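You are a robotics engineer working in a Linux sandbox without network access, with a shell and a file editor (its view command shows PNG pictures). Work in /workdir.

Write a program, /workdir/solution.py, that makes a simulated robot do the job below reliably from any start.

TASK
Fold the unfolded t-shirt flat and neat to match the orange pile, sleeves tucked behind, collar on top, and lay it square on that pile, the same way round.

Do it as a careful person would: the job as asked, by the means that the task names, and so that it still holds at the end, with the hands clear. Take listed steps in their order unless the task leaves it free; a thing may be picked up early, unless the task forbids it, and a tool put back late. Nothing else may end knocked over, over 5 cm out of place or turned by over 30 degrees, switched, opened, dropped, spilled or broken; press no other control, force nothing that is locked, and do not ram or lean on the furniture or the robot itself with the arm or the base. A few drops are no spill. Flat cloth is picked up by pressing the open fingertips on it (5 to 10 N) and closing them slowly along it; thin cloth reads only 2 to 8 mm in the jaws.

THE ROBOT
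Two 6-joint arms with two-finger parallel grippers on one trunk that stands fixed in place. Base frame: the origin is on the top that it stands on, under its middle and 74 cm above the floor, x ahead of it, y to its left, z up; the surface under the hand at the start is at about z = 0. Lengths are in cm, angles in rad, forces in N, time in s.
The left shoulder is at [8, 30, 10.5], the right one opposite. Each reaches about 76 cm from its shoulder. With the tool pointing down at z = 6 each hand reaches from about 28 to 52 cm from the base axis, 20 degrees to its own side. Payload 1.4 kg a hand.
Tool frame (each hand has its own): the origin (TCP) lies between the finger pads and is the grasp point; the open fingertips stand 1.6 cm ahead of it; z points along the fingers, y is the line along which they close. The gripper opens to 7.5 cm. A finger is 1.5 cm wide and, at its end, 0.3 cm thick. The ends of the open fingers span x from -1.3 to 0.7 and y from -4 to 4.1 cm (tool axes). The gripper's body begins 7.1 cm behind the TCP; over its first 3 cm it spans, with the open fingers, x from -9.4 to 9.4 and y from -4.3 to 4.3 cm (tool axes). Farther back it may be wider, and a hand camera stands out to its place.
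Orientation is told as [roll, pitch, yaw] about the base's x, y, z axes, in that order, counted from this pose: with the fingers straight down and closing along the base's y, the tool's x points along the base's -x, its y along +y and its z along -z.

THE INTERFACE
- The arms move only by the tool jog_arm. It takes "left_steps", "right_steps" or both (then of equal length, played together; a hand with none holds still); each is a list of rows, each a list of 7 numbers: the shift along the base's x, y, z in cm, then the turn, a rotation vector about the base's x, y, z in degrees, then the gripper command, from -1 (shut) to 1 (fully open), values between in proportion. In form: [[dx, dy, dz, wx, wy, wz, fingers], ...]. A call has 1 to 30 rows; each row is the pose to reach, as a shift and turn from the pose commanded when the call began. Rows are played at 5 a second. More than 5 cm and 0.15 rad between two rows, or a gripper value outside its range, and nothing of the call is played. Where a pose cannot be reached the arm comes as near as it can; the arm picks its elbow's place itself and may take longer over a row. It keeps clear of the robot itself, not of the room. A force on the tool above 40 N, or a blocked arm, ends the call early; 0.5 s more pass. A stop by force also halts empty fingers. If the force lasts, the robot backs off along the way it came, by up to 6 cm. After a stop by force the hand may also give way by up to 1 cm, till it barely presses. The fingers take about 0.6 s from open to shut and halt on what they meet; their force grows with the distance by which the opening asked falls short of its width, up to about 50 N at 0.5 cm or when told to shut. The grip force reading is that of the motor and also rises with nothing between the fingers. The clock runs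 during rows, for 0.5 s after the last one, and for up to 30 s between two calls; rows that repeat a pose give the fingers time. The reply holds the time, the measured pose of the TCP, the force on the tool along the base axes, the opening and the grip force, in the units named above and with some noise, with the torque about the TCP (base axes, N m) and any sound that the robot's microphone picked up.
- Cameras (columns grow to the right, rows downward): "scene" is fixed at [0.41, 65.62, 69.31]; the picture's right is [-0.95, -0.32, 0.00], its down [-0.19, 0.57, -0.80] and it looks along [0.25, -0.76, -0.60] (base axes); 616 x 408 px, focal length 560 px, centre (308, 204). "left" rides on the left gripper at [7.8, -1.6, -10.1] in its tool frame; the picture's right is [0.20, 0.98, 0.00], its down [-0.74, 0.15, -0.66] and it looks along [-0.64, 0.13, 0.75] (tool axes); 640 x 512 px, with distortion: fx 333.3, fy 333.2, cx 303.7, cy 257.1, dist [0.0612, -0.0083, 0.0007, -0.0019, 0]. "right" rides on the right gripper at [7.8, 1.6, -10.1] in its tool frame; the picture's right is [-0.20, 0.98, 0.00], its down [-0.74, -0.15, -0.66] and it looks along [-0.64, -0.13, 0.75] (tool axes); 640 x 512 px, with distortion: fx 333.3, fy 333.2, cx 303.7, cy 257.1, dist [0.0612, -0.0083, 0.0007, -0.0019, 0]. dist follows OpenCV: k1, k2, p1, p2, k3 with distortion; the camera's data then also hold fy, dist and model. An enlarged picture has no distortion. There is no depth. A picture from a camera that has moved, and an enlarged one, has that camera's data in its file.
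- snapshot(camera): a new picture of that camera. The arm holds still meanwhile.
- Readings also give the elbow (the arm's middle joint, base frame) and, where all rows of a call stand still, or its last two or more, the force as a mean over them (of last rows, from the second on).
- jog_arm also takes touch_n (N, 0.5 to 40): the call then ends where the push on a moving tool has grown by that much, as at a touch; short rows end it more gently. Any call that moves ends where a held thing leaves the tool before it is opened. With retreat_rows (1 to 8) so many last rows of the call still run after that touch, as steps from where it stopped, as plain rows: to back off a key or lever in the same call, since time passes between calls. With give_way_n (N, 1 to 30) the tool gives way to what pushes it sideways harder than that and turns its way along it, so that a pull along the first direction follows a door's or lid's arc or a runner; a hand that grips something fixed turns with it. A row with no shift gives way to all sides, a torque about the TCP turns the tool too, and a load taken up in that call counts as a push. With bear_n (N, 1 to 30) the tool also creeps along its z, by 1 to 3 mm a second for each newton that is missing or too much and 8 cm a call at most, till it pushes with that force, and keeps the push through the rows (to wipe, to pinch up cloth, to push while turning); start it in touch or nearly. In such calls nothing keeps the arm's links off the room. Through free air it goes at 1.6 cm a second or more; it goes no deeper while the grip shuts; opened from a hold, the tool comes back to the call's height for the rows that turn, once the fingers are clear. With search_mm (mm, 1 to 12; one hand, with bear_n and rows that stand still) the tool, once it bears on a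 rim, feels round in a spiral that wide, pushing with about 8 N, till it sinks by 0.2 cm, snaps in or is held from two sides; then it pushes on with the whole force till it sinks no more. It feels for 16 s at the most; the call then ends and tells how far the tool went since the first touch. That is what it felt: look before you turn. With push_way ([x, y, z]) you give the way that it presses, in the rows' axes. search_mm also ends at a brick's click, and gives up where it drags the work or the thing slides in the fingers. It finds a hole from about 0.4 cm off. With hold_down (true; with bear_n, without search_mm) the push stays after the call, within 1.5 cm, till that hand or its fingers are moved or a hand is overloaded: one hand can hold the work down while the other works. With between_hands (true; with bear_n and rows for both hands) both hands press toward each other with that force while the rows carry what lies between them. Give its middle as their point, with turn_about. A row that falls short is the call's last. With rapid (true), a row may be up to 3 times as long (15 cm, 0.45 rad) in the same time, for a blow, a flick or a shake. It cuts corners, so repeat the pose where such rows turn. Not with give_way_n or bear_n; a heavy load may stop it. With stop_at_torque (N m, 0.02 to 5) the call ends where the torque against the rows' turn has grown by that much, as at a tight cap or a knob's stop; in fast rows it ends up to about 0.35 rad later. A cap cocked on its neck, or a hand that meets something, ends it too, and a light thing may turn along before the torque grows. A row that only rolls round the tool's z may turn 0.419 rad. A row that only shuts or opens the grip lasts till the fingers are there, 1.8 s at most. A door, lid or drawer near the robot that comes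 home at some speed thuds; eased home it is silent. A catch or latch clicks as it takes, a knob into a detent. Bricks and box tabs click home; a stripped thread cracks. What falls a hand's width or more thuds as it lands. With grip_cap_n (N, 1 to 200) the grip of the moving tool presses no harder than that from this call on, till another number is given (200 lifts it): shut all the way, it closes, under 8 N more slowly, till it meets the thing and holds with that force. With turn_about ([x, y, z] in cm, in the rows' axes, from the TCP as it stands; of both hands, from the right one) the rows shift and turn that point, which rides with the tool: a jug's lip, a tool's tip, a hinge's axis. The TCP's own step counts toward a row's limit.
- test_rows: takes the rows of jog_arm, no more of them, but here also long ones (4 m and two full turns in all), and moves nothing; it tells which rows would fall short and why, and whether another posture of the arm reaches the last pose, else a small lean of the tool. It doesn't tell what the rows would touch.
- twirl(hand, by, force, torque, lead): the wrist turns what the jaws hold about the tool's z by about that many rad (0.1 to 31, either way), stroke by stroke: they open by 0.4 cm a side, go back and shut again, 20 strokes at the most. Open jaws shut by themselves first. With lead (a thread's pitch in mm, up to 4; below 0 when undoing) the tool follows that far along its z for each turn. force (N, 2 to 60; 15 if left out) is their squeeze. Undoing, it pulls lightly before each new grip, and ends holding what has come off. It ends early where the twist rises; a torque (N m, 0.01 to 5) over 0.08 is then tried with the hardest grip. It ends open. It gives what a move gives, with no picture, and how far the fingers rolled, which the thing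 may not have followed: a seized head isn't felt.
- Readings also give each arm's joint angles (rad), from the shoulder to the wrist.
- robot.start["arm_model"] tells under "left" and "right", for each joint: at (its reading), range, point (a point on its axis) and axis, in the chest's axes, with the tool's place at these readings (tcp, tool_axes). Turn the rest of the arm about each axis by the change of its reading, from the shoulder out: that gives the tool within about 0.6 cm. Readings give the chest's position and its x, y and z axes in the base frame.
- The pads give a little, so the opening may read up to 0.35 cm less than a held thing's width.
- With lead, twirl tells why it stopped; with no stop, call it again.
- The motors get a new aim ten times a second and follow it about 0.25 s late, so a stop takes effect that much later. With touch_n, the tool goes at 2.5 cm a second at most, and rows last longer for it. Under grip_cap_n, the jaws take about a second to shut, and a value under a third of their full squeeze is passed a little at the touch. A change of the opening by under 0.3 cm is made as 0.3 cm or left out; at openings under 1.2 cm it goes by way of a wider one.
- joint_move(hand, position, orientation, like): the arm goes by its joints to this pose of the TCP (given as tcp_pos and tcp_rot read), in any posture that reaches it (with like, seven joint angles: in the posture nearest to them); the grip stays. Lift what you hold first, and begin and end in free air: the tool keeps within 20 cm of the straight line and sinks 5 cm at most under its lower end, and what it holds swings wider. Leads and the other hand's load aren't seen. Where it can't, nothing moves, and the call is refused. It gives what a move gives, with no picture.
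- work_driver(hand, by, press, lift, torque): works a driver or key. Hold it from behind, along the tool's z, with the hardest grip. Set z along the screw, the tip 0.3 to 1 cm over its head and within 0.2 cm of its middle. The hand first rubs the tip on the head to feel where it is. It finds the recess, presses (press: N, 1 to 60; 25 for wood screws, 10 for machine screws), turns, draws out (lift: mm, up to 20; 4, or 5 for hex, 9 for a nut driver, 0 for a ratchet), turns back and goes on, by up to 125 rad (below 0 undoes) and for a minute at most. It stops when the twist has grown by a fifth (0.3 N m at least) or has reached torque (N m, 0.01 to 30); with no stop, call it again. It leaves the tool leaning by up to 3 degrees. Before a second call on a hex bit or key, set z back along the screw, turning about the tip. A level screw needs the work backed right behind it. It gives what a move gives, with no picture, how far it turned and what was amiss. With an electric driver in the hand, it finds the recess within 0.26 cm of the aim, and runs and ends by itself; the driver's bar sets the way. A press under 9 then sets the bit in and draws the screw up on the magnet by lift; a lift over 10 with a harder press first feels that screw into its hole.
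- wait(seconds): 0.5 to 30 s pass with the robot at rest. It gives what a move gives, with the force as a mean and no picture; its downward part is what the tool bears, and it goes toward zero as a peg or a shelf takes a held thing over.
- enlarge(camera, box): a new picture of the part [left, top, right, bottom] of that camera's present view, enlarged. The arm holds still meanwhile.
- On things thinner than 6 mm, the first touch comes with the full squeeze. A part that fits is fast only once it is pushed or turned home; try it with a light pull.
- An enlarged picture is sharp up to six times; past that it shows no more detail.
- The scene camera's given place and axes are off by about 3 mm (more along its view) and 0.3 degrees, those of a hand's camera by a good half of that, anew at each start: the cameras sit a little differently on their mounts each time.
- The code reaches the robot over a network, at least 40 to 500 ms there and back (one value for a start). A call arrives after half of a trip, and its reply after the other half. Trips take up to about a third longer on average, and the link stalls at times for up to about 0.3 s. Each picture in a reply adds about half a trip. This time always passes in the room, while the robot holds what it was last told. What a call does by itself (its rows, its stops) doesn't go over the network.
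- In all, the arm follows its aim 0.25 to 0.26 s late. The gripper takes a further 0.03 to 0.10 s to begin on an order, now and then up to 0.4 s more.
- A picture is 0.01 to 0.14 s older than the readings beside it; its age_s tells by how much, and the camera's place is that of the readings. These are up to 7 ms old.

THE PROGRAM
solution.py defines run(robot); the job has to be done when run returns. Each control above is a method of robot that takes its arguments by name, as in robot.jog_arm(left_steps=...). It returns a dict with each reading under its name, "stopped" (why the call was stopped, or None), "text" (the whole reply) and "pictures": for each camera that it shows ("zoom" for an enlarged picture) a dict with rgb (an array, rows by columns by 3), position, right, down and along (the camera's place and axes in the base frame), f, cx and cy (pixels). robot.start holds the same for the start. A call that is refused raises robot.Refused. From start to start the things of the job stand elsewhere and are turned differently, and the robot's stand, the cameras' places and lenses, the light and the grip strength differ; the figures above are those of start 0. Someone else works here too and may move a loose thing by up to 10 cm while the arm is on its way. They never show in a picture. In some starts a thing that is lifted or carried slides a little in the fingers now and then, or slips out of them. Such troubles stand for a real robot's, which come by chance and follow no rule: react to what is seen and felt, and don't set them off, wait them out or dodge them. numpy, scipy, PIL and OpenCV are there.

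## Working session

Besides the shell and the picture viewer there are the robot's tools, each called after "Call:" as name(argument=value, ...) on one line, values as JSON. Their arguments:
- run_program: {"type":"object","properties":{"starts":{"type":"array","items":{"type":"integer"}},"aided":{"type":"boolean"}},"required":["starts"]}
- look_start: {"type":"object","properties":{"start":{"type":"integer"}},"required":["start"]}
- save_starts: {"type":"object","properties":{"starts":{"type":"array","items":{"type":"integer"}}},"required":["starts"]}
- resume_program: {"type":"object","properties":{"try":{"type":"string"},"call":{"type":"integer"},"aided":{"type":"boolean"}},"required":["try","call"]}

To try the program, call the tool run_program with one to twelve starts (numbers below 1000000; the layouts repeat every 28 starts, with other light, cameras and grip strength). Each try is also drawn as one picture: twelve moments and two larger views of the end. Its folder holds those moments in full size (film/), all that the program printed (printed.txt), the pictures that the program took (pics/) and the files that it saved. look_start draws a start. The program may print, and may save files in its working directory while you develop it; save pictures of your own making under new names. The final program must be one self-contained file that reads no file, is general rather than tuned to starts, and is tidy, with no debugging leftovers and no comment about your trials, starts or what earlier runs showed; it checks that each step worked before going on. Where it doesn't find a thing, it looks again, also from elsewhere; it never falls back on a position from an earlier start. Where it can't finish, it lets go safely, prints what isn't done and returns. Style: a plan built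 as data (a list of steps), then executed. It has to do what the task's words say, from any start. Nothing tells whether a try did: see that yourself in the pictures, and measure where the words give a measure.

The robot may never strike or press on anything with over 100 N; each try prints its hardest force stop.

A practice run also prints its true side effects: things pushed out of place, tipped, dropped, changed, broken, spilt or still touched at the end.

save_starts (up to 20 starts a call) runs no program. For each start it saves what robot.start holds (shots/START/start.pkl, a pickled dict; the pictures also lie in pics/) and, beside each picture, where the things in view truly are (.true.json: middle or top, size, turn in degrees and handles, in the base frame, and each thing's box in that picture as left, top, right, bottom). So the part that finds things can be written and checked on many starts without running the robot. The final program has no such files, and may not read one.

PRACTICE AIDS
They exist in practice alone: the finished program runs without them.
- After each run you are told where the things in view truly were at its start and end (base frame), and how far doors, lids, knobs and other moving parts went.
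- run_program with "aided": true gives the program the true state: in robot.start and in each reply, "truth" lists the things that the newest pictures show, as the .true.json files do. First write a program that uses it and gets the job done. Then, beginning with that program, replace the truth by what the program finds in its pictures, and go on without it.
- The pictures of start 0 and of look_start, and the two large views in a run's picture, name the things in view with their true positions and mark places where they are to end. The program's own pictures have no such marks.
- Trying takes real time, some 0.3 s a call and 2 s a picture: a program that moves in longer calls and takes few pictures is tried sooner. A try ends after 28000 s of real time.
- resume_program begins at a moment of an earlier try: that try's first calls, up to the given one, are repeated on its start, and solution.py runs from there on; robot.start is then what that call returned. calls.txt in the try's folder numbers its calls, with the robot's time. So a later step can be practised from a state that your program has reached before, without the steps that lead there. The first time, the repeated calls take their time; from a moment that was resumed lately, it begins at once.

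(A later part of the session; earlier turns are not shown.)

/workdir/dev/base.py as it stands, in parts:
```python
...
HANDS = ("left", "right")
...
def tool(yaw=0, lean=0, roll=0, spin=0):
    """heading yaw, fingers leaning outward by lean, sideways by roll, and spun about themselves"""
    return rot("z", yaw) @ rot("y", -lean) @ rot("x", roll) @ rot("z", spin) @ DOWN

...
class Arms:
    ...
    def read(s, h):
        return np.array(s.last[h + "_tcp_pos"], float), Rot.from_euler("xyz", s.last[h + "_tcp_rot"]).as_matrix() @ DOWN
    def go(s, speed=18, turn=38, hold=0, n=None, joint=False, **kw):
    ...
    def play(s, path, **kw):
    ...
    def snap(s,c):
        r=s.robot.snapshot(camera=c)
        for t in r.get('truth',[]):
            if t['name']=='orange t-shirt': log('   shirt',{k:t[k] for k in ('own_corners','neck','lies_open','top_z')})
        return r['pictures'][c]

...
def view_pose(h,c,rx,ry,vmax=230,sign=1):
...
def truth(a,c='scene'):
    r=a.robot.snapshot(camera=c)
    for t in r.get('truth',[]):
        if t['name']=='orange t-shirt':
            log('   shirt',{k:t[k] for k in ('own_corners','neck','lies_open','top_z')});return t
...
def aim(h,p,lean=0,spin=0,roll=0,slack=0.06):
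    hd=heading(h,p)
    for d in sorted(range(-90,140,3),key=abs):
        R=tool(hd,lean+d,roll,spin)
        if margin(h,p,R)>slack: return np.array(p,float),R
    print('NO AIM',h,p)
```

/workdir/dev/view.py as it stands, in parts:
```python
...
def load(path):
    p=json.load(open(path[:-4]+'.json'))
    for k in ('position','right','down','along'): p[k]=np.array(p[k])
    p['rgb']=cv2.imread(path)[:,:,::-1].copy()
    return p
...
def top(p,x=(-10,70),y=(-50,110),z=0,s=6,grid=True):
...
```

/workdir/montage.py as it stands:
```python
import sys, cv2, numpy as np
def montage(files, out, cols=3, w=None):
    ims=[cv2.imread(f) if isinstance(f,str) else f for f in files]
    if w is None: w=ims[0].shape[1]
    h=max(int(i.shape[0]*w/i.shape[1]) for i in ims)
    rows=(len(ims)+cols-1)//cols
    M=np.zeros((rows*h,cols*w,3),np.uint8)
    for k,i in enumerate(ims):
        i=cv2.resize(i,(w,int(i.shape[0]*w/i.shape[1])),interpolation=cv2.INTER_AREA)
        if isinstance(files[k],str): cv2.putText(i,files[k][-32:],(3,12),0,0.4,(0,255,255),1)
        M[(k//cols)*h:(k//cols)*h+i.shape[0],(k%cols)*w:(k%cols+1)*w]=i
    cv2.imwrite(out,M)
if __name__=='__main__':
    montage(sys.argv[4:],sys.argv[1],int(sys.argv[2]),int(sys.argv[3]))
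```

View /tmp/m.png

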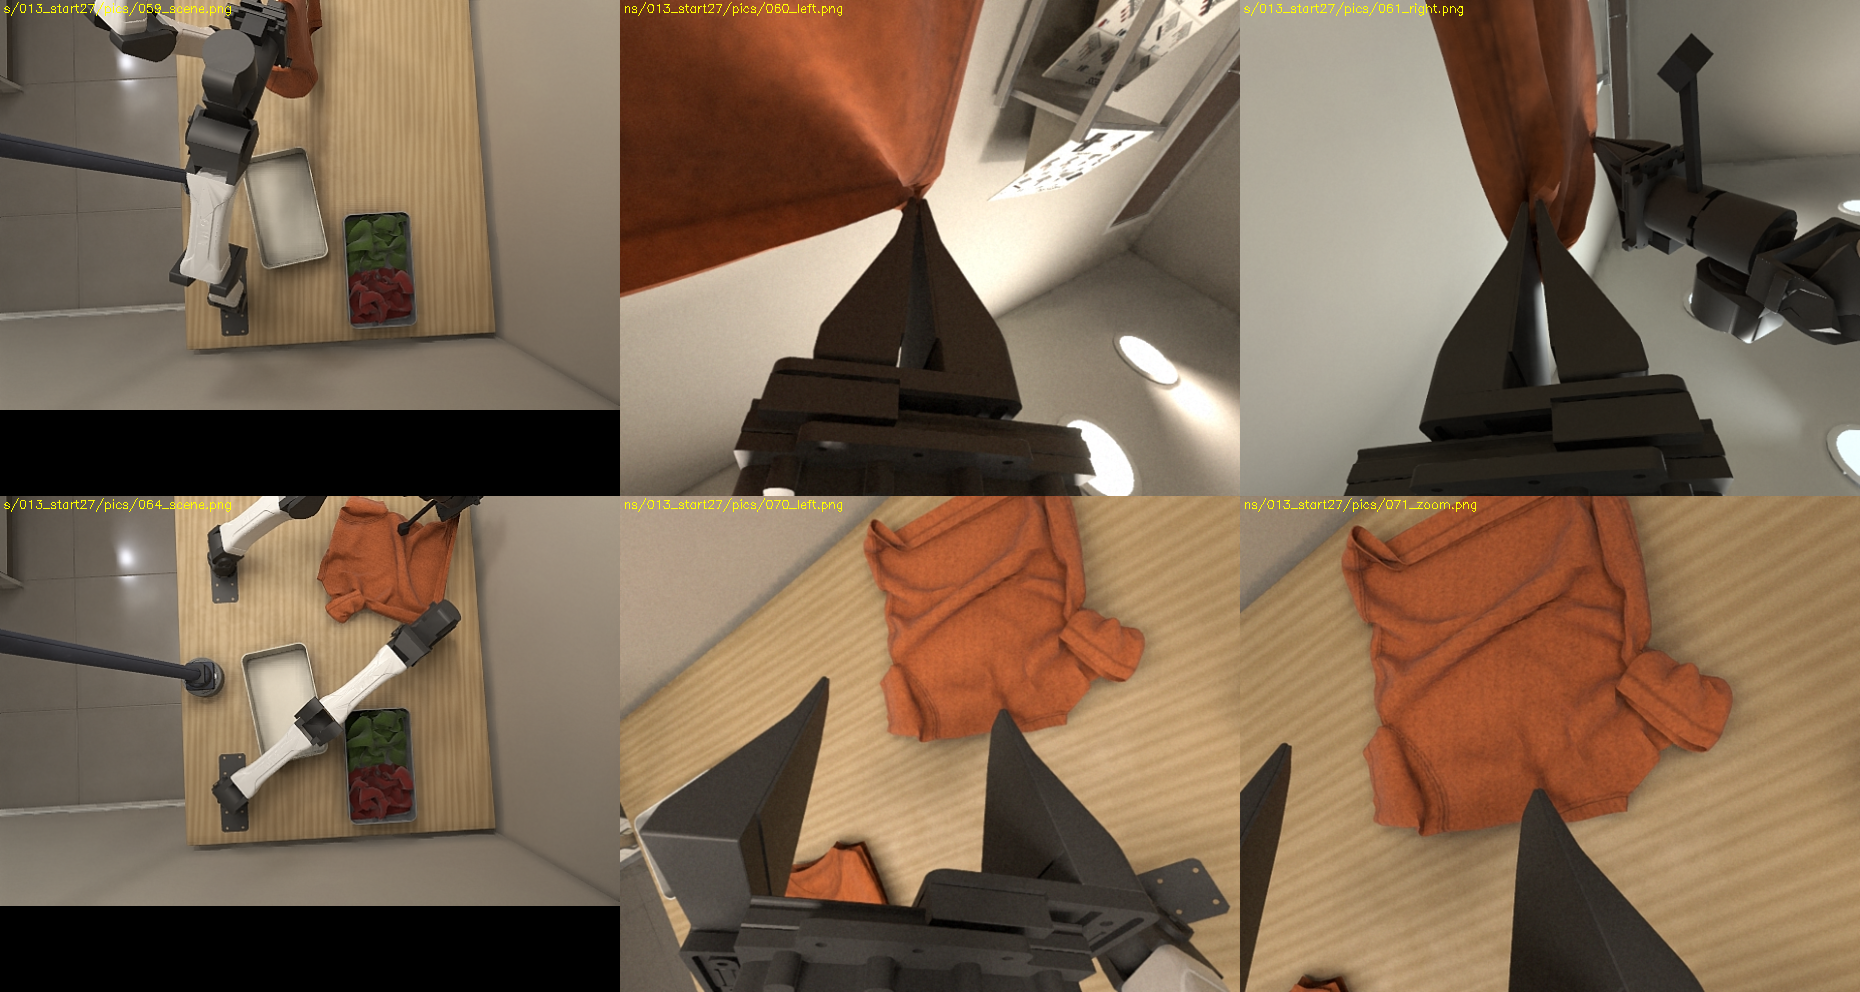

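View /workdir/runs/013_start27/film.png

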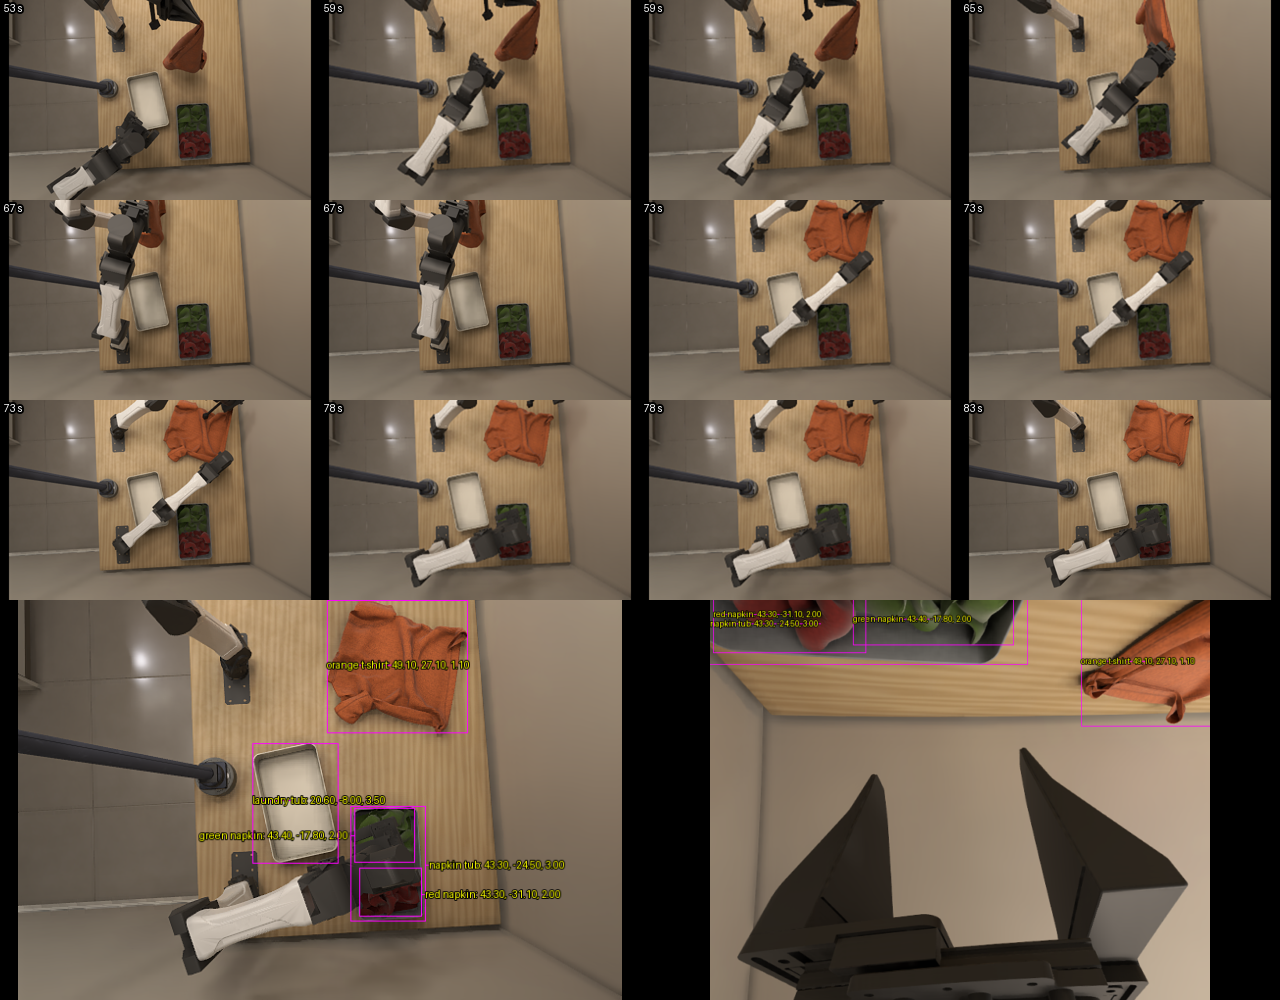

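```bash
cd /workdir && tail -5 runs/013_start27/calls.txt && cat > /tmp/t.py <<'E'
import sys; sys.path.insert(0,'dev')
from view import *
a=top(load('runs/013_start27/pics/071_zoom.png'),x=(15,72),y=(0,60),s=12)
b=top(load('runs/013_start27/pics/064_scene.png'),x=(15,72),y=(0,60),s=12)
cv2.imwrite('/tmp/m.png',np.hstack([a,b]))
E
python3 /tmp/t.py; python3 - <<'E'
import json,glob
for s in (2,18,27):
    for f in sorted(glob.glob(f'/workdir/shots/{s}/pics/*.true.json')):
        for t in json.load(open(f))['things']:
            if 'pile' in t['name'] or 'shirt' in t['name']: print(s,f[-22:],t)
E
```

```text
52 75.5 s jog_arm
53 78.4 s jog_arm
54 83.0 s jog_arm
55 83.1 s snapshot
56 83.2 s enlarge
2 ics/000_left.true.json {'name': 'orange t-shirt', 'centre': [21.1, -25.0, 3.9], 'corners': [[15.5, -30.4, 4.9], [26.2, -33.8, 1.8], [25.6, -16.0, 0.9], [17.3, -14.3, 0.8]], 'top_z': 11.5, 'own_corners': [[23.8, -20.2, 0.5], [22.6, -26.6, 0.6], [22.3, -33.6, 0.5], [17.8, -17.8, 0.5]], 'lies_open': 0.17, 'neck': [21.2, -30.5, 4.5]}
2 cs/000_right.true.json {'name': 'orange t-shirt', 'centre': [21.1, -25.0, 3.9], 'corners': [[15.5, -30.4, 4.9], [26.2, -33.8, 1.8], [25.6, -16.0, 0.9], [17.3, -14.3, 0.8]], 'top_z': 11.5, 'own_corners': [[23.8, -20.2, 0.5], [22.6, -26.6, 0.6], [22.3, -33.6, 0.5], [17.8, -17.8, 0.5]], 'lies_open': 0.17, 'neck': [21.2, -30.5, 4.5]}
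2 cs/000_scene.true.json {'name': 'orange t-shirt', 'centre': [21.1, -25.0, 3.9], 'corners': [[15.5, -30.4, 4.9], [26.2, -33.8, 1.8], [25.6, -16.0, 0.9], [17.3, -14.3, 0.8]], 'top_z': 11.5, 'own_corners': [[23.8, -20.2, 0.5], [22.6, -26.6, 0.6], [22.3, -33.6, 0.5], [17.8, -17.8, 0.5]], 'lies_open': 0.17, 'neck': [21.2, -30.5, 4.5], 'box': [358, 262, 471, 347]}
18 ics/000_left.true.json {'name': 'orange t-shirt', 'centre': [21.9, -25.2, 3.9], 'corners': [[15.5, -15.8, 0.8], [16.5, -30.8, 7.1], [28.9, -32.5, 1.8], [24.1, -15.4, 0.9]], 'top_z': 11.5, 'own_corners': [[23.2, -19.9, 0.5], [23.7, -26.4, 0.6], [25.1, -33.2, 0.5], [16.9, -19.1, 0.5]], 'lies_open': 0.17, 'neck': [23.3, -30.5, 4.5]}
18 ics/000_left.true.json {'name': 'folded orange t-shirt', 'centre': [27.1, 41.3, 3.1], 'size': [18.9, 22.9, 2.1], 'yaw': -90.0, 'tilt': 0, 'foot_top_z': [2.1, 4.2], 'box': [363, -20, 649, 174]}
18 ics/000_left.true.json {'name': 'folded orange t-shirt', 'centre': [28.1, 41.6, 1.0], 'size': [18.9, 22.9, 2.1], 'yaw': -93.0, 'tilt': 0, 'foot_top_z': [-0.2, 2.2], 'box': [361, -16, 571, 171]}
18 cs/000_right.true.json {'name': 'orange t-shirt', 'centre': [21.9, -25.2, 3.9], 'corners': [[15.5, -15.8, 0.8], [16.5, -30.8, 7.1], [28.9, -32.5, 1.8], [24.1, -15.4, 0.9]], 'top_z': 11.5, 'own_corners': [[23.2, -19.9, 0.5], [23.7, -26.4, 0.6], [25.1, -33.2, 0.5], [16.9, -19.1, 0.5]], 'lies_open': 0.17, 'neck': [23.3, -30.5, 4.5]}
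18 cs/000_right.true.json {'name': 'folded orange t-shirt', 'centre': [27.1, 41.3, 3.1], 'size': [18.9, 22.9, 2.1], 'yaw': -90.0, 'tilt': 0, 'foot_top_z': [2.1, 4.2]}
18 cs/000_right.true.json {'name': 'folded orange t-shirt', 'centre': [28.1, 41.6, 1.0], 'size': [18.9, 22.9, 2.1], 'yaw': -93.0, 'tilt': 0, 'foot_top_z': [-0.2, 2.2]}
18 cs/000_scene.true.json {'name': 'orange t-shirt', 'centre': [21.9, -25.2, 3.9], 'corners': [[15.5, -15.8, 0.8], [16.5, -30.8, 7.1], [28.9, -32.5, 1.8], [24.1, -15.4, 0.9]], 'top_z': 11.5, 'own_corners': [[23.2, -19.9, 0.5], [23.7, -26.4, 0.6], [25.1, -33.2, 0.5], [16.9, -19.1, 0.5]], 'lies_open': 0.17, 'neck': [23.3, -30.5, 4.5], 'box': [372, 215, 442, 265]}
18 cs/000_scene.true.json {'name': 'folded orange t-shirt', 'centre': [27.1, 41.3, 3.1], 'size': [18.9, 22.9, 2.1], 'yaw': -90.0, 'tilt': 0, 'foot_top_z': [2.1, 4.2], 'box': [80, 192, 179, 256]}
18 cs/000_scene.true.json {'name': 'folded orange t-shirt', 'centre': [28.1, 41.6, 1.0], 'size': [18.9, 22.9, 2.1], 'yaw': -93.0, 'tilt': 0, 'foot_top_z': [-0.2, 2.2], 'box': [80, 206, 179, 261]}
27 ics/000_left.true.json {'name': 'orange t-shirt', 'centre': [20.2, -8.1, 3.9], 'corners': [[13.6, 1.2, 0.8], [16.1, -14.9, 5.0], [27.3, -15.3, 1.8], [22.1, 1.7, 0.9]], 'top_z': 11.5, 'own_corners': [[21.4, -2.8, 0.5], [22.0, -9.3, 0.6], [23.6, -16.1, 0.5], [15.0, -2.1, 0.5]], 'lies_open': 0.17, 'neck': [21.6, -13.5, 4.5]}
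27 cs/000_right.true.json {'name': 'orange t-shirt', 'centre': [20.2, -8.1, 3.9], 'corners': [[13.6, 1.2, 0.8], [16.1, -14.9, 5.0], [27.3, -15.3, 1.8], [22.1, 1.7, 0.9]], 'top_z': 11.5, 'own_corners': [[21.4, -2.8, 0.5], [22.0, -9.3, 0.6], [23.6, -16.1, 0.5], [15.0, -2.1, 0.5]], 'lies_open': 0.17, 'neck': [21.6, -13.5, 4.5]}
27 cs/000_scene.true.json {'name': 'orange t-shirt', 'centre': [20.2, -8.1, 3.9], 'corners': [[13.6, 1.2, 0.8], [16.1, -14.9, 5.0], [27.3, -15.3, 1.8], [22.1, 1.7, 0.9]], 'top_z': 11.5, 'own_corners': [[21.4, -2.8, 0.5], [22.0, -9.3, 0.6], [23.6, -16.1, 0.5], [15.0, -2.1, 0.5]], 'lies_open': 0.17, 'neck': [21.6, -13.5, 4.5], 'box': [249, 171, 317, 247]}
```

View /tmp/m.png

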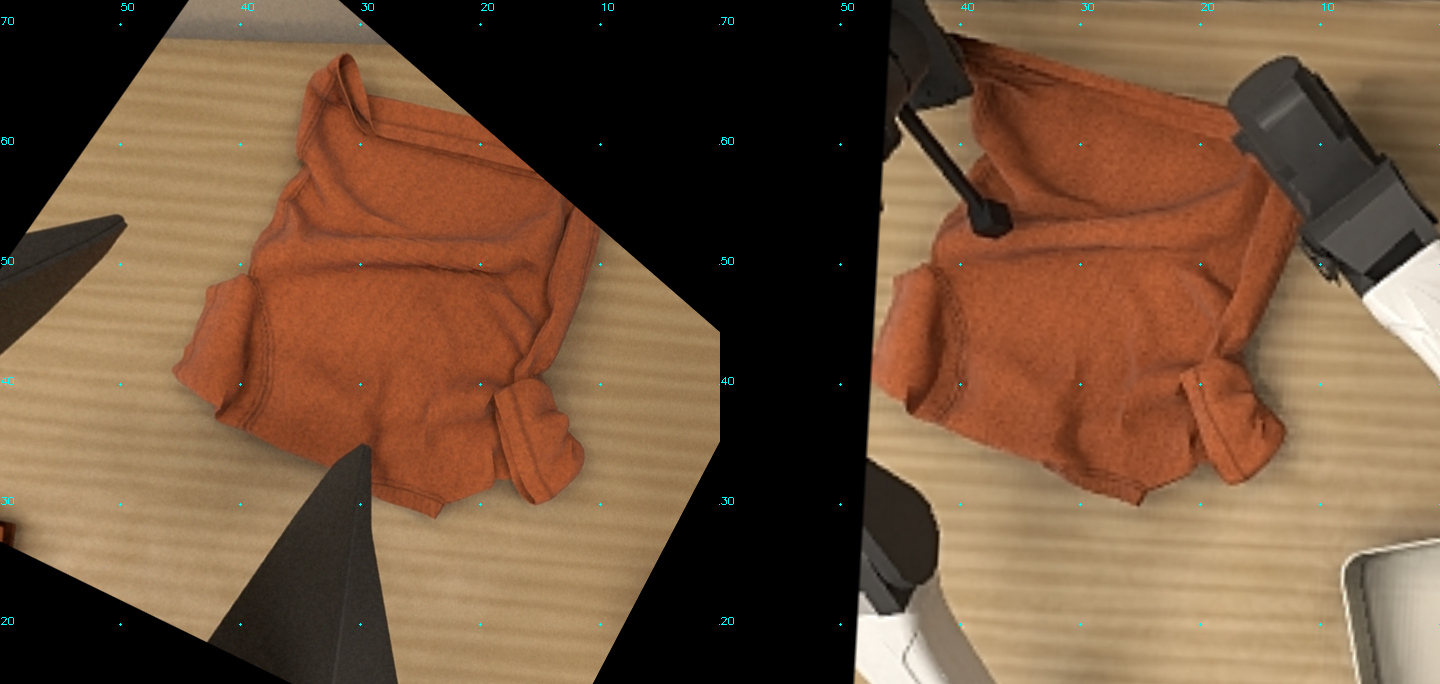

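```bash
cd /workdir && cat >> dev/base.py <<'E'
L_,R_='left','right'
def pinch(a,h,p,lean=10,spin=0,gap=3.5,force=6,up=9):
    g=gap/3.75-1
    _,R=aim(h,np.r_[p[:2],2.5],lean,spin)
    tip=R[:,2]*1.6
    _,R1=aim(h,np.r_[p[:2],up]-tip,lean,spin)
    a.go(**{h:(np.r_[p[:2],up]-tip,R1,g)},joint=True,speed=24,turn=42)
    a.go(**{h:(np.r_[p[:2],1.2]-tip,R,g)},speed=12)
    P=a.cmd[h][0]
    a.play({h:[(P,R,g)]*5+[(P,R,-1)]*1},bear_n=force,push_way=[0,0,-1])
    a.cmd[h]=(a.read(h)[0],R)
def pair(c,z,ang,half,lean,spin=(0,0)):
    u=np.array([-np.sin(np.radians(ang)),np.cos(np.radians(ang))])
    return {L_:aim(L_,np.r_[np.array(c)+u*half,z],lean,spin[0]),R_:aim(R_,np.r_[np.array(c)-u*half,z],lean,spin[1])}
def park(a):
    a.go(right=([38,-20,25],tool(20,40)),joint=True,speed=24,turn=42)
def overhead(a,c,r=26):
    c=np.array(c,float)
    a.go(left=(*view_pose(L_,c,r,r,vmax=220),1),joint=True,hold=2,speed=24,turn=42)
    p=a.snap(L_)
    return p
E
cat dev/base.py > solution.py; cat >> solution.py <<'E'
def run(robot):
    a=Arms(robot)
    pinch(a,L_,[41.5,45],gap=3.5,spin=60)
    pinch(a,R_,[35,16.5],gap=3.5,spin=0)
    truth(a)
    a.go(**pair((42,28),20,-10,17,45))
    truth(a)
    a.go(**pair((48,26),46,-10,19,85),hold=2)
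    truth(a)
    for half in (20.5,22,23.5):
        a.go(**pair((48,26),46,-10,half,85),hold=3)
        truth(a)
    a.snap(L_);a.snap(R_)
E
```

```text
(no output)
```

Call:
resume_program(try="runs/013_start27", call=56, aided=true)

```text
start 27: the program ran to its end; ended at 106 s after 19 calls; force stops 0; side effects: class tee is still touched; picture: runs/014_start27/film.png
truly, at the start (base frame, cm): orange t-shirt middle [20.2, -8.1, 3.9], its own corners (two of the hem, then the upper outer ends) [[21.4, -2.8, 0.5], [22.0, -9.3, 0.6], [23.6, -16.1, 0.5], [15.0, -2.1, 0.5]], the middle of its top edge [21.6, -13.5, 4.5], 17% lying open; red napkin middle [43.3, -31.1, 2.0], its own corners [[35.5, -36.4, 2.3], [51.3, -37.0, 0.7], [51.2, -24.7, 0.5], [35.8, -24.8, 1.0]], 24% lying open; napkin tub middle [43.3, -24.5, 3.0], turned -90.0 degrees; green napkin middle [43.4, -17.8, 2.0], its own corners [[36.3, -26.6, 0.6], [50.9, -25.8, 0.6], [51.2, -12.2, 0.7], [35.4, -12.8, 0.5]], 27% lying open; laundry tub middle [20.6, -8.0, 3.5], turned -81.0 degrees
truly, at the end (base frame, cm): orange t-shirt middle [49.0, 25.3, 36.1], its own corners (two of the hem, then the upper outer ends) [[50.7, 39.4, 14.8], [47.0, 10.1, 16.4], [44.5, 6.2, 43.0], [52.5, 49.5, 49.3]], the middle of its top edge [46.7, 27.1, 38.0], 15% lying open
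```

```bash
cd /workdir && cat runs/014_start27/log.txt | cut -c1-220; ls runs/014_start27/pics/*.png; python3 montage.py /tmp/m.png 3 620 runs/014_start27/pics/*.png
```

```text
t=85.5 real 1.8/2.3 left cmd [41.2 44.9 10.6] at [41.22, 44.59, 10.9] F [-0.1, -0.2, 2.0] gap 3.49 0.1
t=86.8 real 2.4/1.3 left cmd [41.2 44.9  2.8] at [41.14, 44.7, 3.02] F [-1.0, -0.8, 0.9] gap 3.49 0.1
t=89.6 real 10.7/2.8 left cmd [41.2 44.9  2.8] at [41.2, 44.67, 1.25] F [0.2, 0.4, 6.0] gap 0.22 49.6
t=92.1 real 9.9/2.5 right cmd [34.7 16.  10.5] at [34.62, 15.98, 10.55] F [-4.8, -8.8, -3.2] gap 3.49 0.0
t=93.5 real 5.1/1.4 right cmd [34.7 16.   2.7] at [34.54, 15.94, 2.81] F [-3.6, -6.5, -0.3] gap 3.49 0.1
t=96.1 real 12.3/2.6 right cmd [34.7 16.   2.7] at [34.71, 16.05, 2.55] F [1.8, 4.1, 10.7] gap 0.29 49.8
   shirt {'own_corners': [[66.3, 34.5, 5.1], [60.2, 9.3, 3.5], [33.6, 15.2, 0.1], [41.5, 47.2, 0.0]], 'neck': [32.0, 29.5, 0.2], 'lies_open': 0.64, 'top_z': 5.5}
t=98.7 real 11.3/2.6 left cmd [45.  44.7 20. ] at [44.77, 44.78, 19.61] F [-3.2, -1.7, -3.4] gap 0.22 50.3
t=98.7 real 11.3/2.6 right cmd [39.  11.3 20. ] at [38.86, 11.1, 18.98] F [-2.6, -2.8, -3.6] gap 0.29 49.6
   shirt {'own_corners': [[60.2, 37.5, 1.2], [57.3, 9.4, 3.3], [38.4, 12.1, 15.8], [46.6, 46.5, 20.9]], 'neck': [35.1, 28.5, 7.2], 'lies_open': 0.54, 'top_z': 21.4}
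t=101.4 real 11.2/2.7 left cmd [51.3 44.7 46. ] at [51.08, 44.84, 45.55] F [-2.5, -0.3, -2.4] gap 0.22 50.1
t=101.4 real 11.2/2.7 right cmd [44.7  7.3 46. ] at [44.45, 7.15, 45.03] F [0.2, 0.1, 1.2] gap 0.29 50.1
   shirt {'own_corners': [[52.2, 39.7, 12.8], [47.7, 10.1, 15.2], [45.2, 10.1, 42.7], [51.4, 45.9, 49.4]], 'neck': [46.2, 27.2, 33.6], 'lies_open': 0.2, 'top_z': 49.6}
t=102.8 real 5.8/1.4 left cmd [51.6 46.2 46. ] at [51.39, 46.22, 45.58] F [-2.5, -1.1, -3.3] gap 0.22 50.2
t=102.8 real 5.8/1.4 right cmd [44.4  5.8 46. ] at [44.22, 5.83, 44.88] F [2.5, 3.3, 3.3] gap 0.29 50.4
   shirt {'own_corners': [[51.6, 39.8, 13.1], [47.2, 10.1, 15.2], [45.0, 8.8, 42.7], [51.8, 47.1, 49.4]], 'neck': [46.4, 27.1, 34.8], 'lies_open': 0.18, 'top_z': 49.6}
t=104.3 real 5.4/1.5 left cmd [51.8 47.7 46. ] at [51.76, 47.65, 45.49] F [-2.4, -2.7, -2.8] gap 0.22 50.1
t=104.3 real 5.4/1.5 right cmd [44.2  4.3 46. ] at [43.92, 4.43, 44.85] F [1.1, 4.1, 3.7] gap 0.29 49.8
   shirt {'own_corners': [[50.9, 39.6, 13.8], [47.1, 10.1, 15.8], [44.7, 7.3, 42.7], [52.1, 48.6, 49.3]], 'neck': [46.6, 27.3, 36.5], 'lies_open': 0.16, 'top_z': 49.7}
t=105.7 real 8.6/1.4 left cmd [52.1 49.1 46. ] at [52.03, 48.68, 45.44] F [-1.9, -4.8, -2.9] gap 0.22 50.1
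t=105.7 real 8.6/1.4 right cmd [43.9  2.9 46. ] at [43.51, 3.26, 44.97] F [-1.5, -0.1, -4.9] gap 0.29 49.8
   shirt {'own_corners': [[50.6, 39.4, 14.8], [47.0, 10.1, 16.4], [44.5, 6.2, 43.0], [52.5, 49.5, 49.3]], 'neck': [46.8, 27.1, 38.0], 'lies_open': 0.15, 'top_z': 49.7}
   shirt {'own_corners': [[50.6, 39.4, 14.8], [47.0, 10.1, 16.5], [44.5, 6.2, 43.0], [52.5, 49.5, 49.3]], 'neck': [46.7, 27.1, 38.0], 'lies_open': 0.16, 'top_z': 49.7}
   shirt {'own_corners': [[50.6, 39.4, 14.8], [47.0, 10.1, 16.4], [44.5, 6.2, 43.0], [52.5, 49.5, 49.3]], 'neck': [46.7, 27.1, 38.0], 'lies_open': 0.16, 'top_z': 49.7}
runs/014_start27/pics/073_zoom.png
runs/014_start27/pics/082_scene.png
runs/014_start27/pics/084_scene.png
runs/014_start27/pics/086_scene.png
runs/014_start27/pics/088_scene.png
runs/014_start27/pics/090_scene.png
runs/014_start27/pics/092_scene.png
runs/014_start27/pics/093_left.png
runs/014_start27/pics/094_right.png
```

View /tmp/m.png

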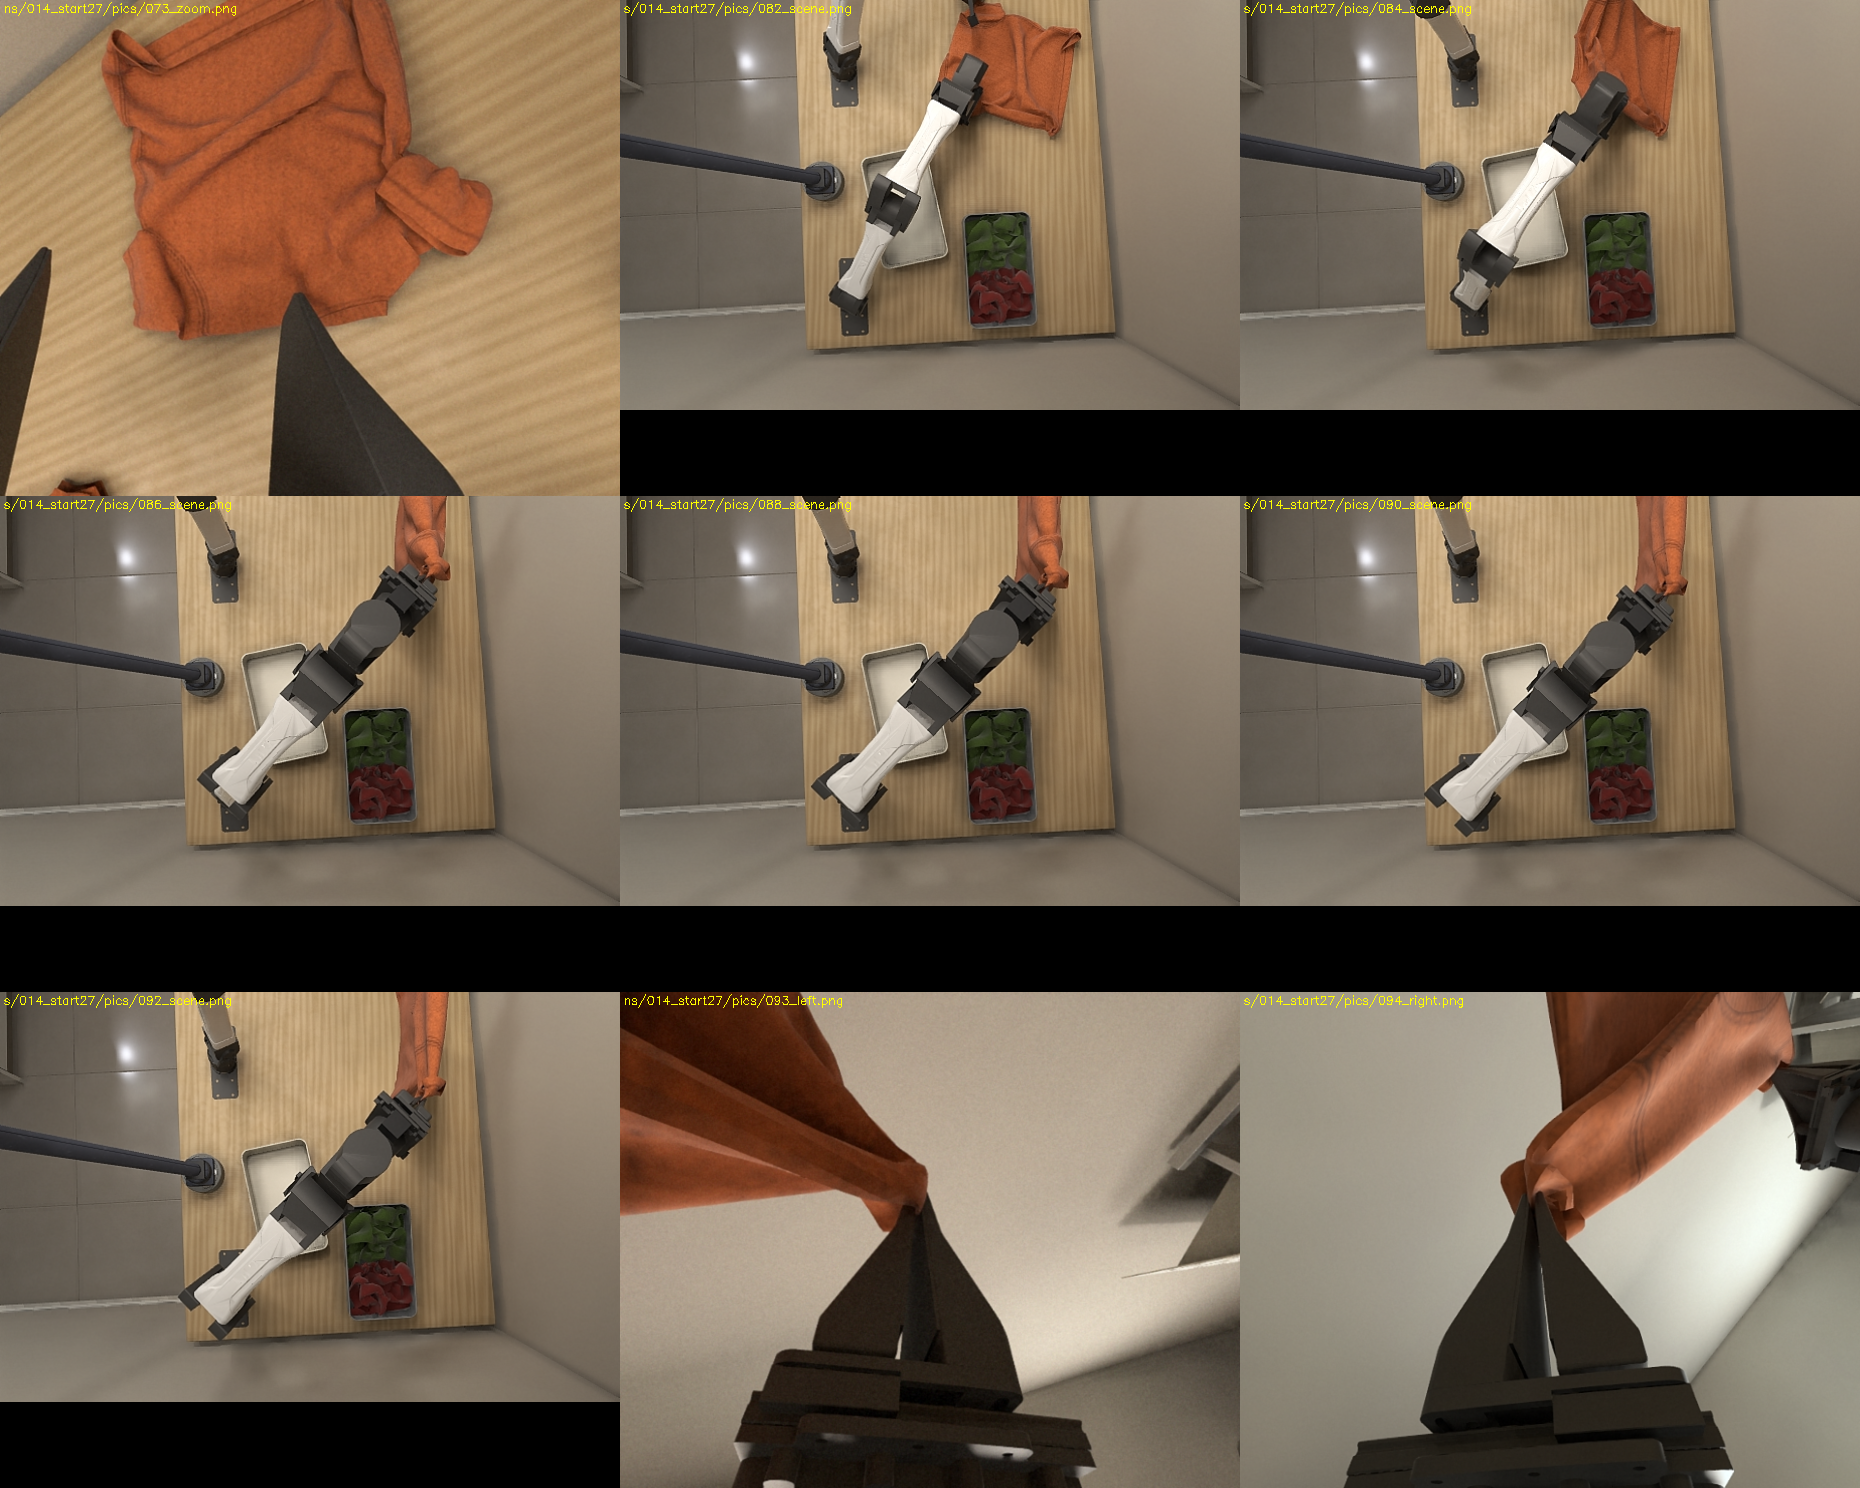

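```bash
cd /workdir && tail -3 runs/014_start27/calls.txt; cat >> dev/base.py <<'E'
def sweep(a,keys,n,**kw):
    """keys: list of dicts {h:(p,R)}; n rows between consecutive keys"""
    path={h:[] for h in keys[0]}
    for h in path:
        p0,R0=a.cmd[h]
        for k,m in zip(keys,n):
            p1,R1=k[h][:2];w=Rot.from_matrix(R1@R0.T).as_rotvec()
            for t in np.arange(1,m+1)/m: path[h].append((p0+t*(p1-p0),Rot.from_rotvec(w*t).as_matrix()@R0,a.grip[h]))
            p0,R0=p1,R1
    return a.play(path,**kw)
def release(a,hs=HANDS,up=10,g=0.0):
    a.go(**{h:(*a.cmd[h],g) for h in hs},n=1)
    a.go(**{h:aim(h,a.cmd[h][0]+[0,0,up],20) for h in hs})
def look(a,box=(200,0,500,200)):
    a.robot.enlarge(camera='scene',box=list(box))
E
cat dev/base.py > solution.py; cat >> solution.py <<'E'
def run(robot):
    a=Arms(robot)
    a.go(**pair((48,26),46,-10,25,85),hold=2)
    truth(a)
    a.go(**pair((62,24),34,-10,25,80),hold=2)
    truth(a)
    for t in (.33,.66,1):
        a.go(**pair((62-24*t,24+4*t),34-30*t,-10,25,80-55*t),speed=14)
        truth(a)
    release(a)
    park(a)
    overhead(a,(48,26))
    truth(a)
E
```

```text
73 105.8 s snapshot
74 105.9 s snapshot
75 106.0 s snapshot
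```

Call:
resume_program(try="runs/014_start27", call=75, aided=true)

```text
start 27: the program ran to its end; ended at 123 s after 16 calls; force stops 0; side effects: none; picture: runs/015_start27/film.png
truly, at the start (base frame, cm): orange t-shirt middle [20.2, -8.1, 3.9], its own corners (two of the hem, then the upper outer ends) [[21.4, -2.8, 0.5], [22.0, -9.3, 0.6], [23.6, -16.1, 0.5], [15.0, -2.1, 0.5]], the middle of its top edge [21.6, -13.5, 4.5], 17% lying open; red napkin middle [43.3, -31.1, 2.0], its own corners [[35.5, -36.4, 2.3], [51.3, -37.0, 0.7], [51.2, -24.7, 0.5], [35.8, -24.8, 1.0]], 24% lying open; napkin tub middle [43.3, -24.5, 3.0], turned -90.0 degrees; green napkin middle [43.4, -17.8, 2.0], its own corners [[36.3, -26.6, 0.6], [50.9, -25.8, 0.6], [51.2, -12.2, 0.7], [35.4, -12.8, 0.5]], 27% lying open; laundry tub middle [20.6, -8.0, 3.5], turned -81.0 degrees
truly, at the end (base frame, cm): orange t-shirt middle [44.2, 22.8, 0.8], its own corners (two of the hem, then the upper outer ends) [[63.9, 36.6, 1.1], [59.0, 7.0, 1.1], [33.8, 5.4, 1.5], [41.4, 46.0, 0.1]], the middle of its top edge [30.4, 23.3, 0.2], 69% lying open; green napkin middle [43.4, -17.8, 2.0], its own corners [[36.3, -26.6, 0.6], [50.9, -25.8, 0.6], [51.2, -12.2, 0.7], [35.4, -12.8, 0.5]], 27% lying open; napkin tub middle [43.3, -24.5, 3.0], turned -90.0 degrees; red napkin middle [43.3, -31.1, 2.0], its own corners [[35.5, -36.4, 2.3], [51.3, -37.0, 0.7], [51.2, -24.7, 0.5], [35.8, -24.8, 1.0]], 24% lying open; laundry tub middle [20.6, -8.0, 3.5], turned -81.0 degrees
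```

```bash
cd /workdir && cat runs/015_start27/log.txt | cut -c1-220; python3 montage.py /tmp/m.png 3 620 $(ls runs/015_start27/pics/*.png | tail -7 | grep -v xx | sed -n '2,7p')
```

```text
t=107.2 real 6.6/1.2 left cmd [52.3 50.6 46. ] at [52.71, 49.7, 46.01] F [-2.6, -7.0, -2.7] gap 0.25 49.4
t=107.2 real 6.6/1.2 right cmd [43.7  1.4 46. ] at [43.57, 1.94, 46.16] F [1.9, 8.0, 1.7] gap 0.29 50.3
   shirt {'own_corners': [[51.4, 39.3, 16.6], [47.3, 10.1, 18.0], [44.5, 5.0, 44.2], [53.1, 50.5, 49.8]], 'neck': [46.6, 26.8, 40.1], 'lies_open': 0.17, 'top_z': 50.4}
t=109.4 real 11.5/2.2 left cmd [66.3 48.6 34. ] at [66.56, 47.55, 33.99] F [-0.3, -4.5, 2.2] gap 0.22 49.9
t=109.4 real 11.5/2.2 right cmd [57.7 -0.6 34. ] at [57.44, 0.18, 34.45] F [-3.2, 2.4, -3.8] gap 0.29 49.4
   shirt {'own_corners': [[64.9, 36.7, 4.0], [61.1, 7.5, 5.9], [58.6, 3.2, 32.5], [67.4, 48.0, 37.4]], 'neck': [60.4, 24.6, 27.9], 'lies_open': 0.16, 'top_z': 38.0}
t=111.3 real 9.8/1.9 left cmd [58.4 49.9 24.1] at [58.56, 48.81, 23.87] F [2.9, -2.8, 0.8] gap 0.22 49.6
t=111.3 real 9.8/1.9 right cmd [49.7  0.7 24.1] at [49.84, 1.62, 25.1] F [-4.2, 0.2, -4.0] gap 0.29 49.7
   shirt {'own_corners': [[64.2, 35.9, 1.0], [57.1, 7.7, 0.7], [50.6, 4.2, 23.0], [60.3, 49.8, 26.1]], 'neck': [51.1, 26.0, 18.7], 'lies_open': 0.32, 'top_z': 26.9}
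t=113.1 real 8.5/1.8 left cmd [50.5 51.3 14.2] at [50.21, 50.12, 13.78] F [-2.6, -6.7, -2.6] gap 0.22 49.9
t=113.1 real 8.5/1.8 right cmd [41.8  2.  14.2] at [42.28, 3.16, 15.35] F [1.2, 4.3, 0.9] gap 0.29 49.5
   shirt {'own_corners': [[63.5, 36.3, 1.0], [57.6, 7.6, 1.1], [42.6, 5.2, 13.1], [52.2, 51.6, 14.6]], 'neck': [41.8, 27.3, 9.7], 'lies_open': 0.49, 'top_z': 15.7}
t=114.8 real 8.1/1.7 left cmd [42.3 52.6  4. ] at [41.78, 51.5, 3.99] F [-0.1, -5.4, 0.8] gap 0.22 49.6
t=114.8 real 8.1/1.7 right cmd [33.7  3.4  4. ] at [34.55, 4.92, 4.92] F [-4.0, 0.6, -0.3] gap 0.29 49.7
   shirt {'own_corners': [[63.5, 36.4, 1.0], [57.6, 7.6, 1.1], [34.6, 6.3, 2.7], [43.6, 53.4, 3.5]], 'neck': [32.8, 28.6, 2.8], 'lies_open': 0.68, 'top_z': 5.0}
t=115.8 real 5.4/1.0 left cmd [42.3 52.6  4. ] at [42.17, 52.88, 4.24] F [-1.0, -0.5, 0.3] gap 3.74 0.1
t=115.8 real 5.4/1.0 right cmd [33.7  3.4  4. ] at [34.1, 3.26, 4.39] F [0.6, 1.5, 1.6] gap 3.78 0.0
t=117.0 real 2.9/1.2 left cmd [42.3 52.6 14. ] at [42.2, 53.1, 14.21] F [-5.1, -4.5, -2.2] gap 3.74 0.1
t=117.0 real 2.9/1.2 right cmd [33.7  3.4 14. ] at [33.98, 2.85, 14.16] F [-2.9, -3.9, -2.5] gap 3.78 0.1
t=119.0 real 1.5/2.0 right cmd [ 38. -20.  25.] at [38.31, -20.55, 25.22] F [3.1, 1.4, 2.8] gap 3.78 0.0
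t=123.1 real 2.3/4.1 left cmd [33.2 35.5 38.8] at [33.23, 36.14, 38.95] F [2.1, -1.2, -1.1] gap 7.27 0.2
   shirt {'own_corners': [[63.9, 36.6, 1.1], [59.0, 7.0, 1.1], [33.8, 5.4, 1.5], [41.4, 46.0, 0.1]], 'neck': [30.4, 23.3, 0.2], 'lies_open': 0.69, 'top_z': 3.6}
   shirt {'own_corners': [[63.9, 36.6, 1.1], [59.0, 7.0, 1.1], [33.8, 5.4, 1.5], [41.4, 46.0, 0.1]], 'neck': [30.4, 23.3, 0.2], 'lies_open': 0.69, 'top_z': 3.6}
```

View /tmp/m.png

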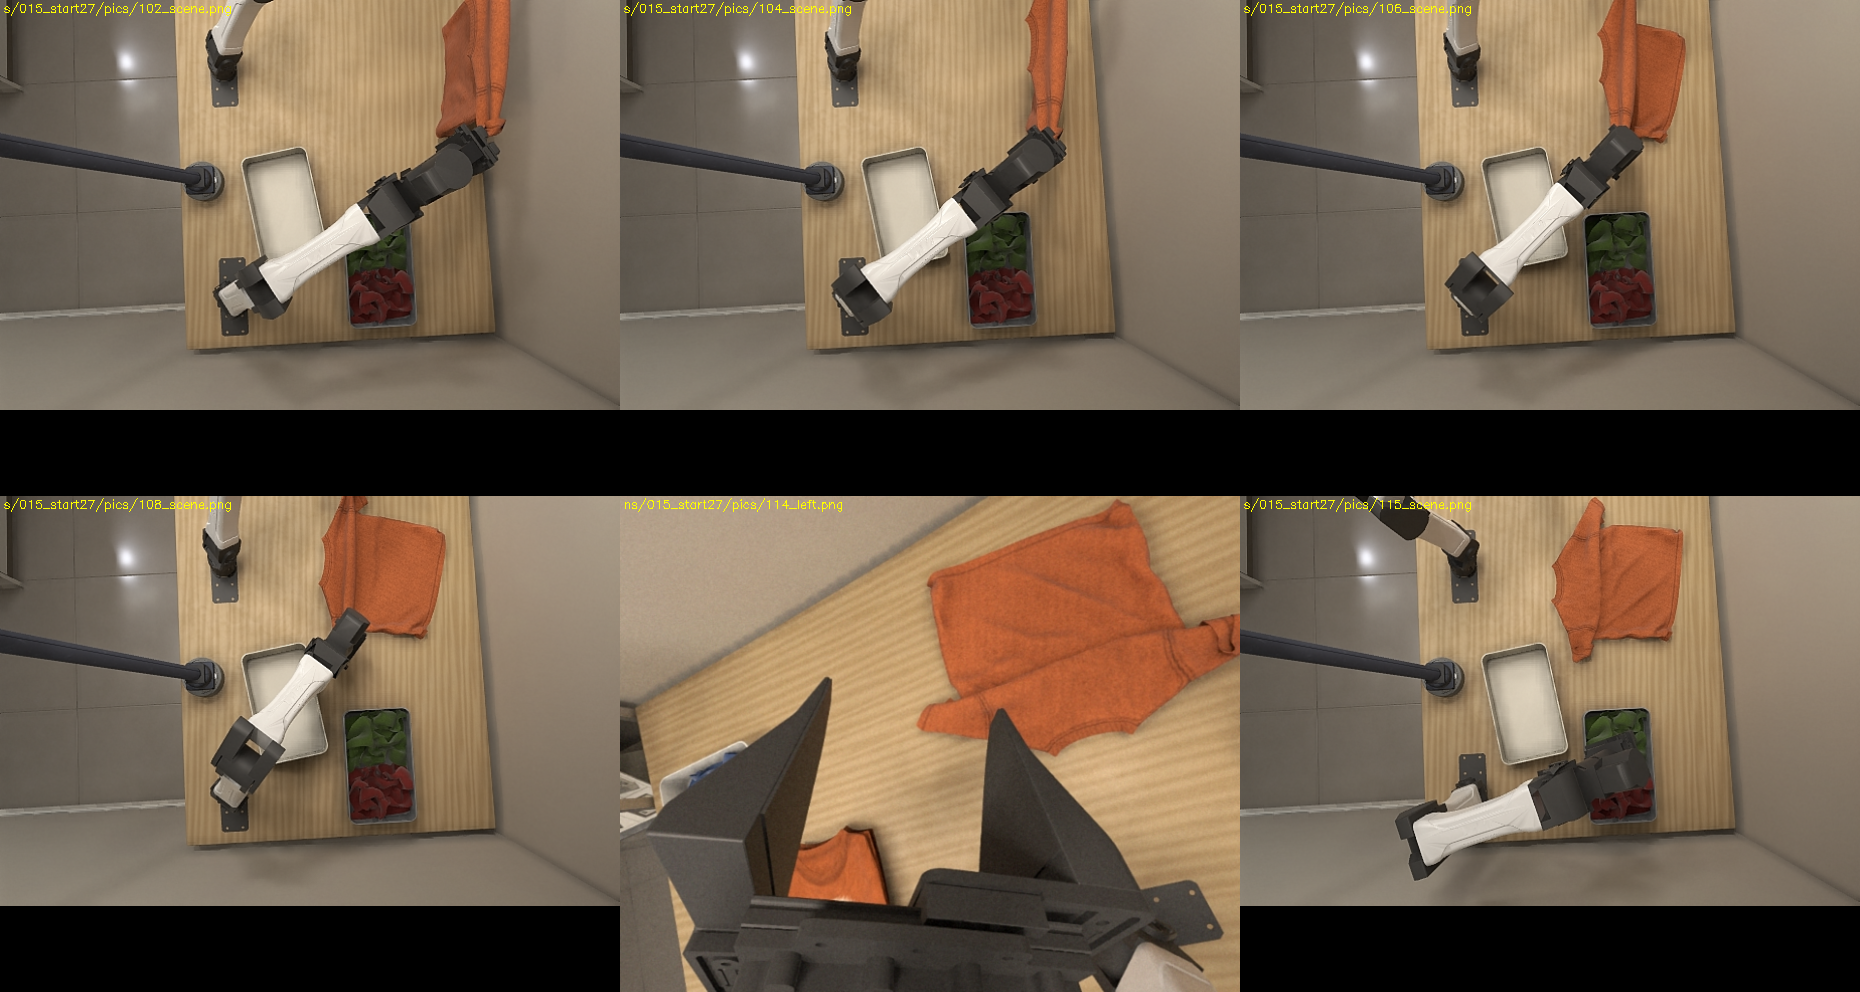

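```bash
cd /workdir && cat > dev/tv.py <<'E'
import sys; sys.path.insert(0,'/workdir/dev')
from view import *
# usage: tv.py x0 x1 y0 y1 s files...
x0,x1,y0,y1,s=map(float,sys.argv[1:6])
ims=[top(load(f),x=(x0,x1),y=(y0,y1),s=s) for f in sys.argv[6:]]
n=min(len(ims),max(1,int(1900//ims[0].shape[1])))
while len(ims)%n: ims.append(ims[0]*0)
cv2.imwrite('/tmp/m.png',np.vstack([np.hstack(ims[i:i+n]) for i in range(0,len(ims),n)]))
E
python3 dev/tv.py 20 72 -5 55 12 runs/015_start27/pics/114_left.png runs/015_start27/pics/115_scene.png; tail -1 runs/015_start27/calls.txt
```

```text
91 123.2 s snapshot
```

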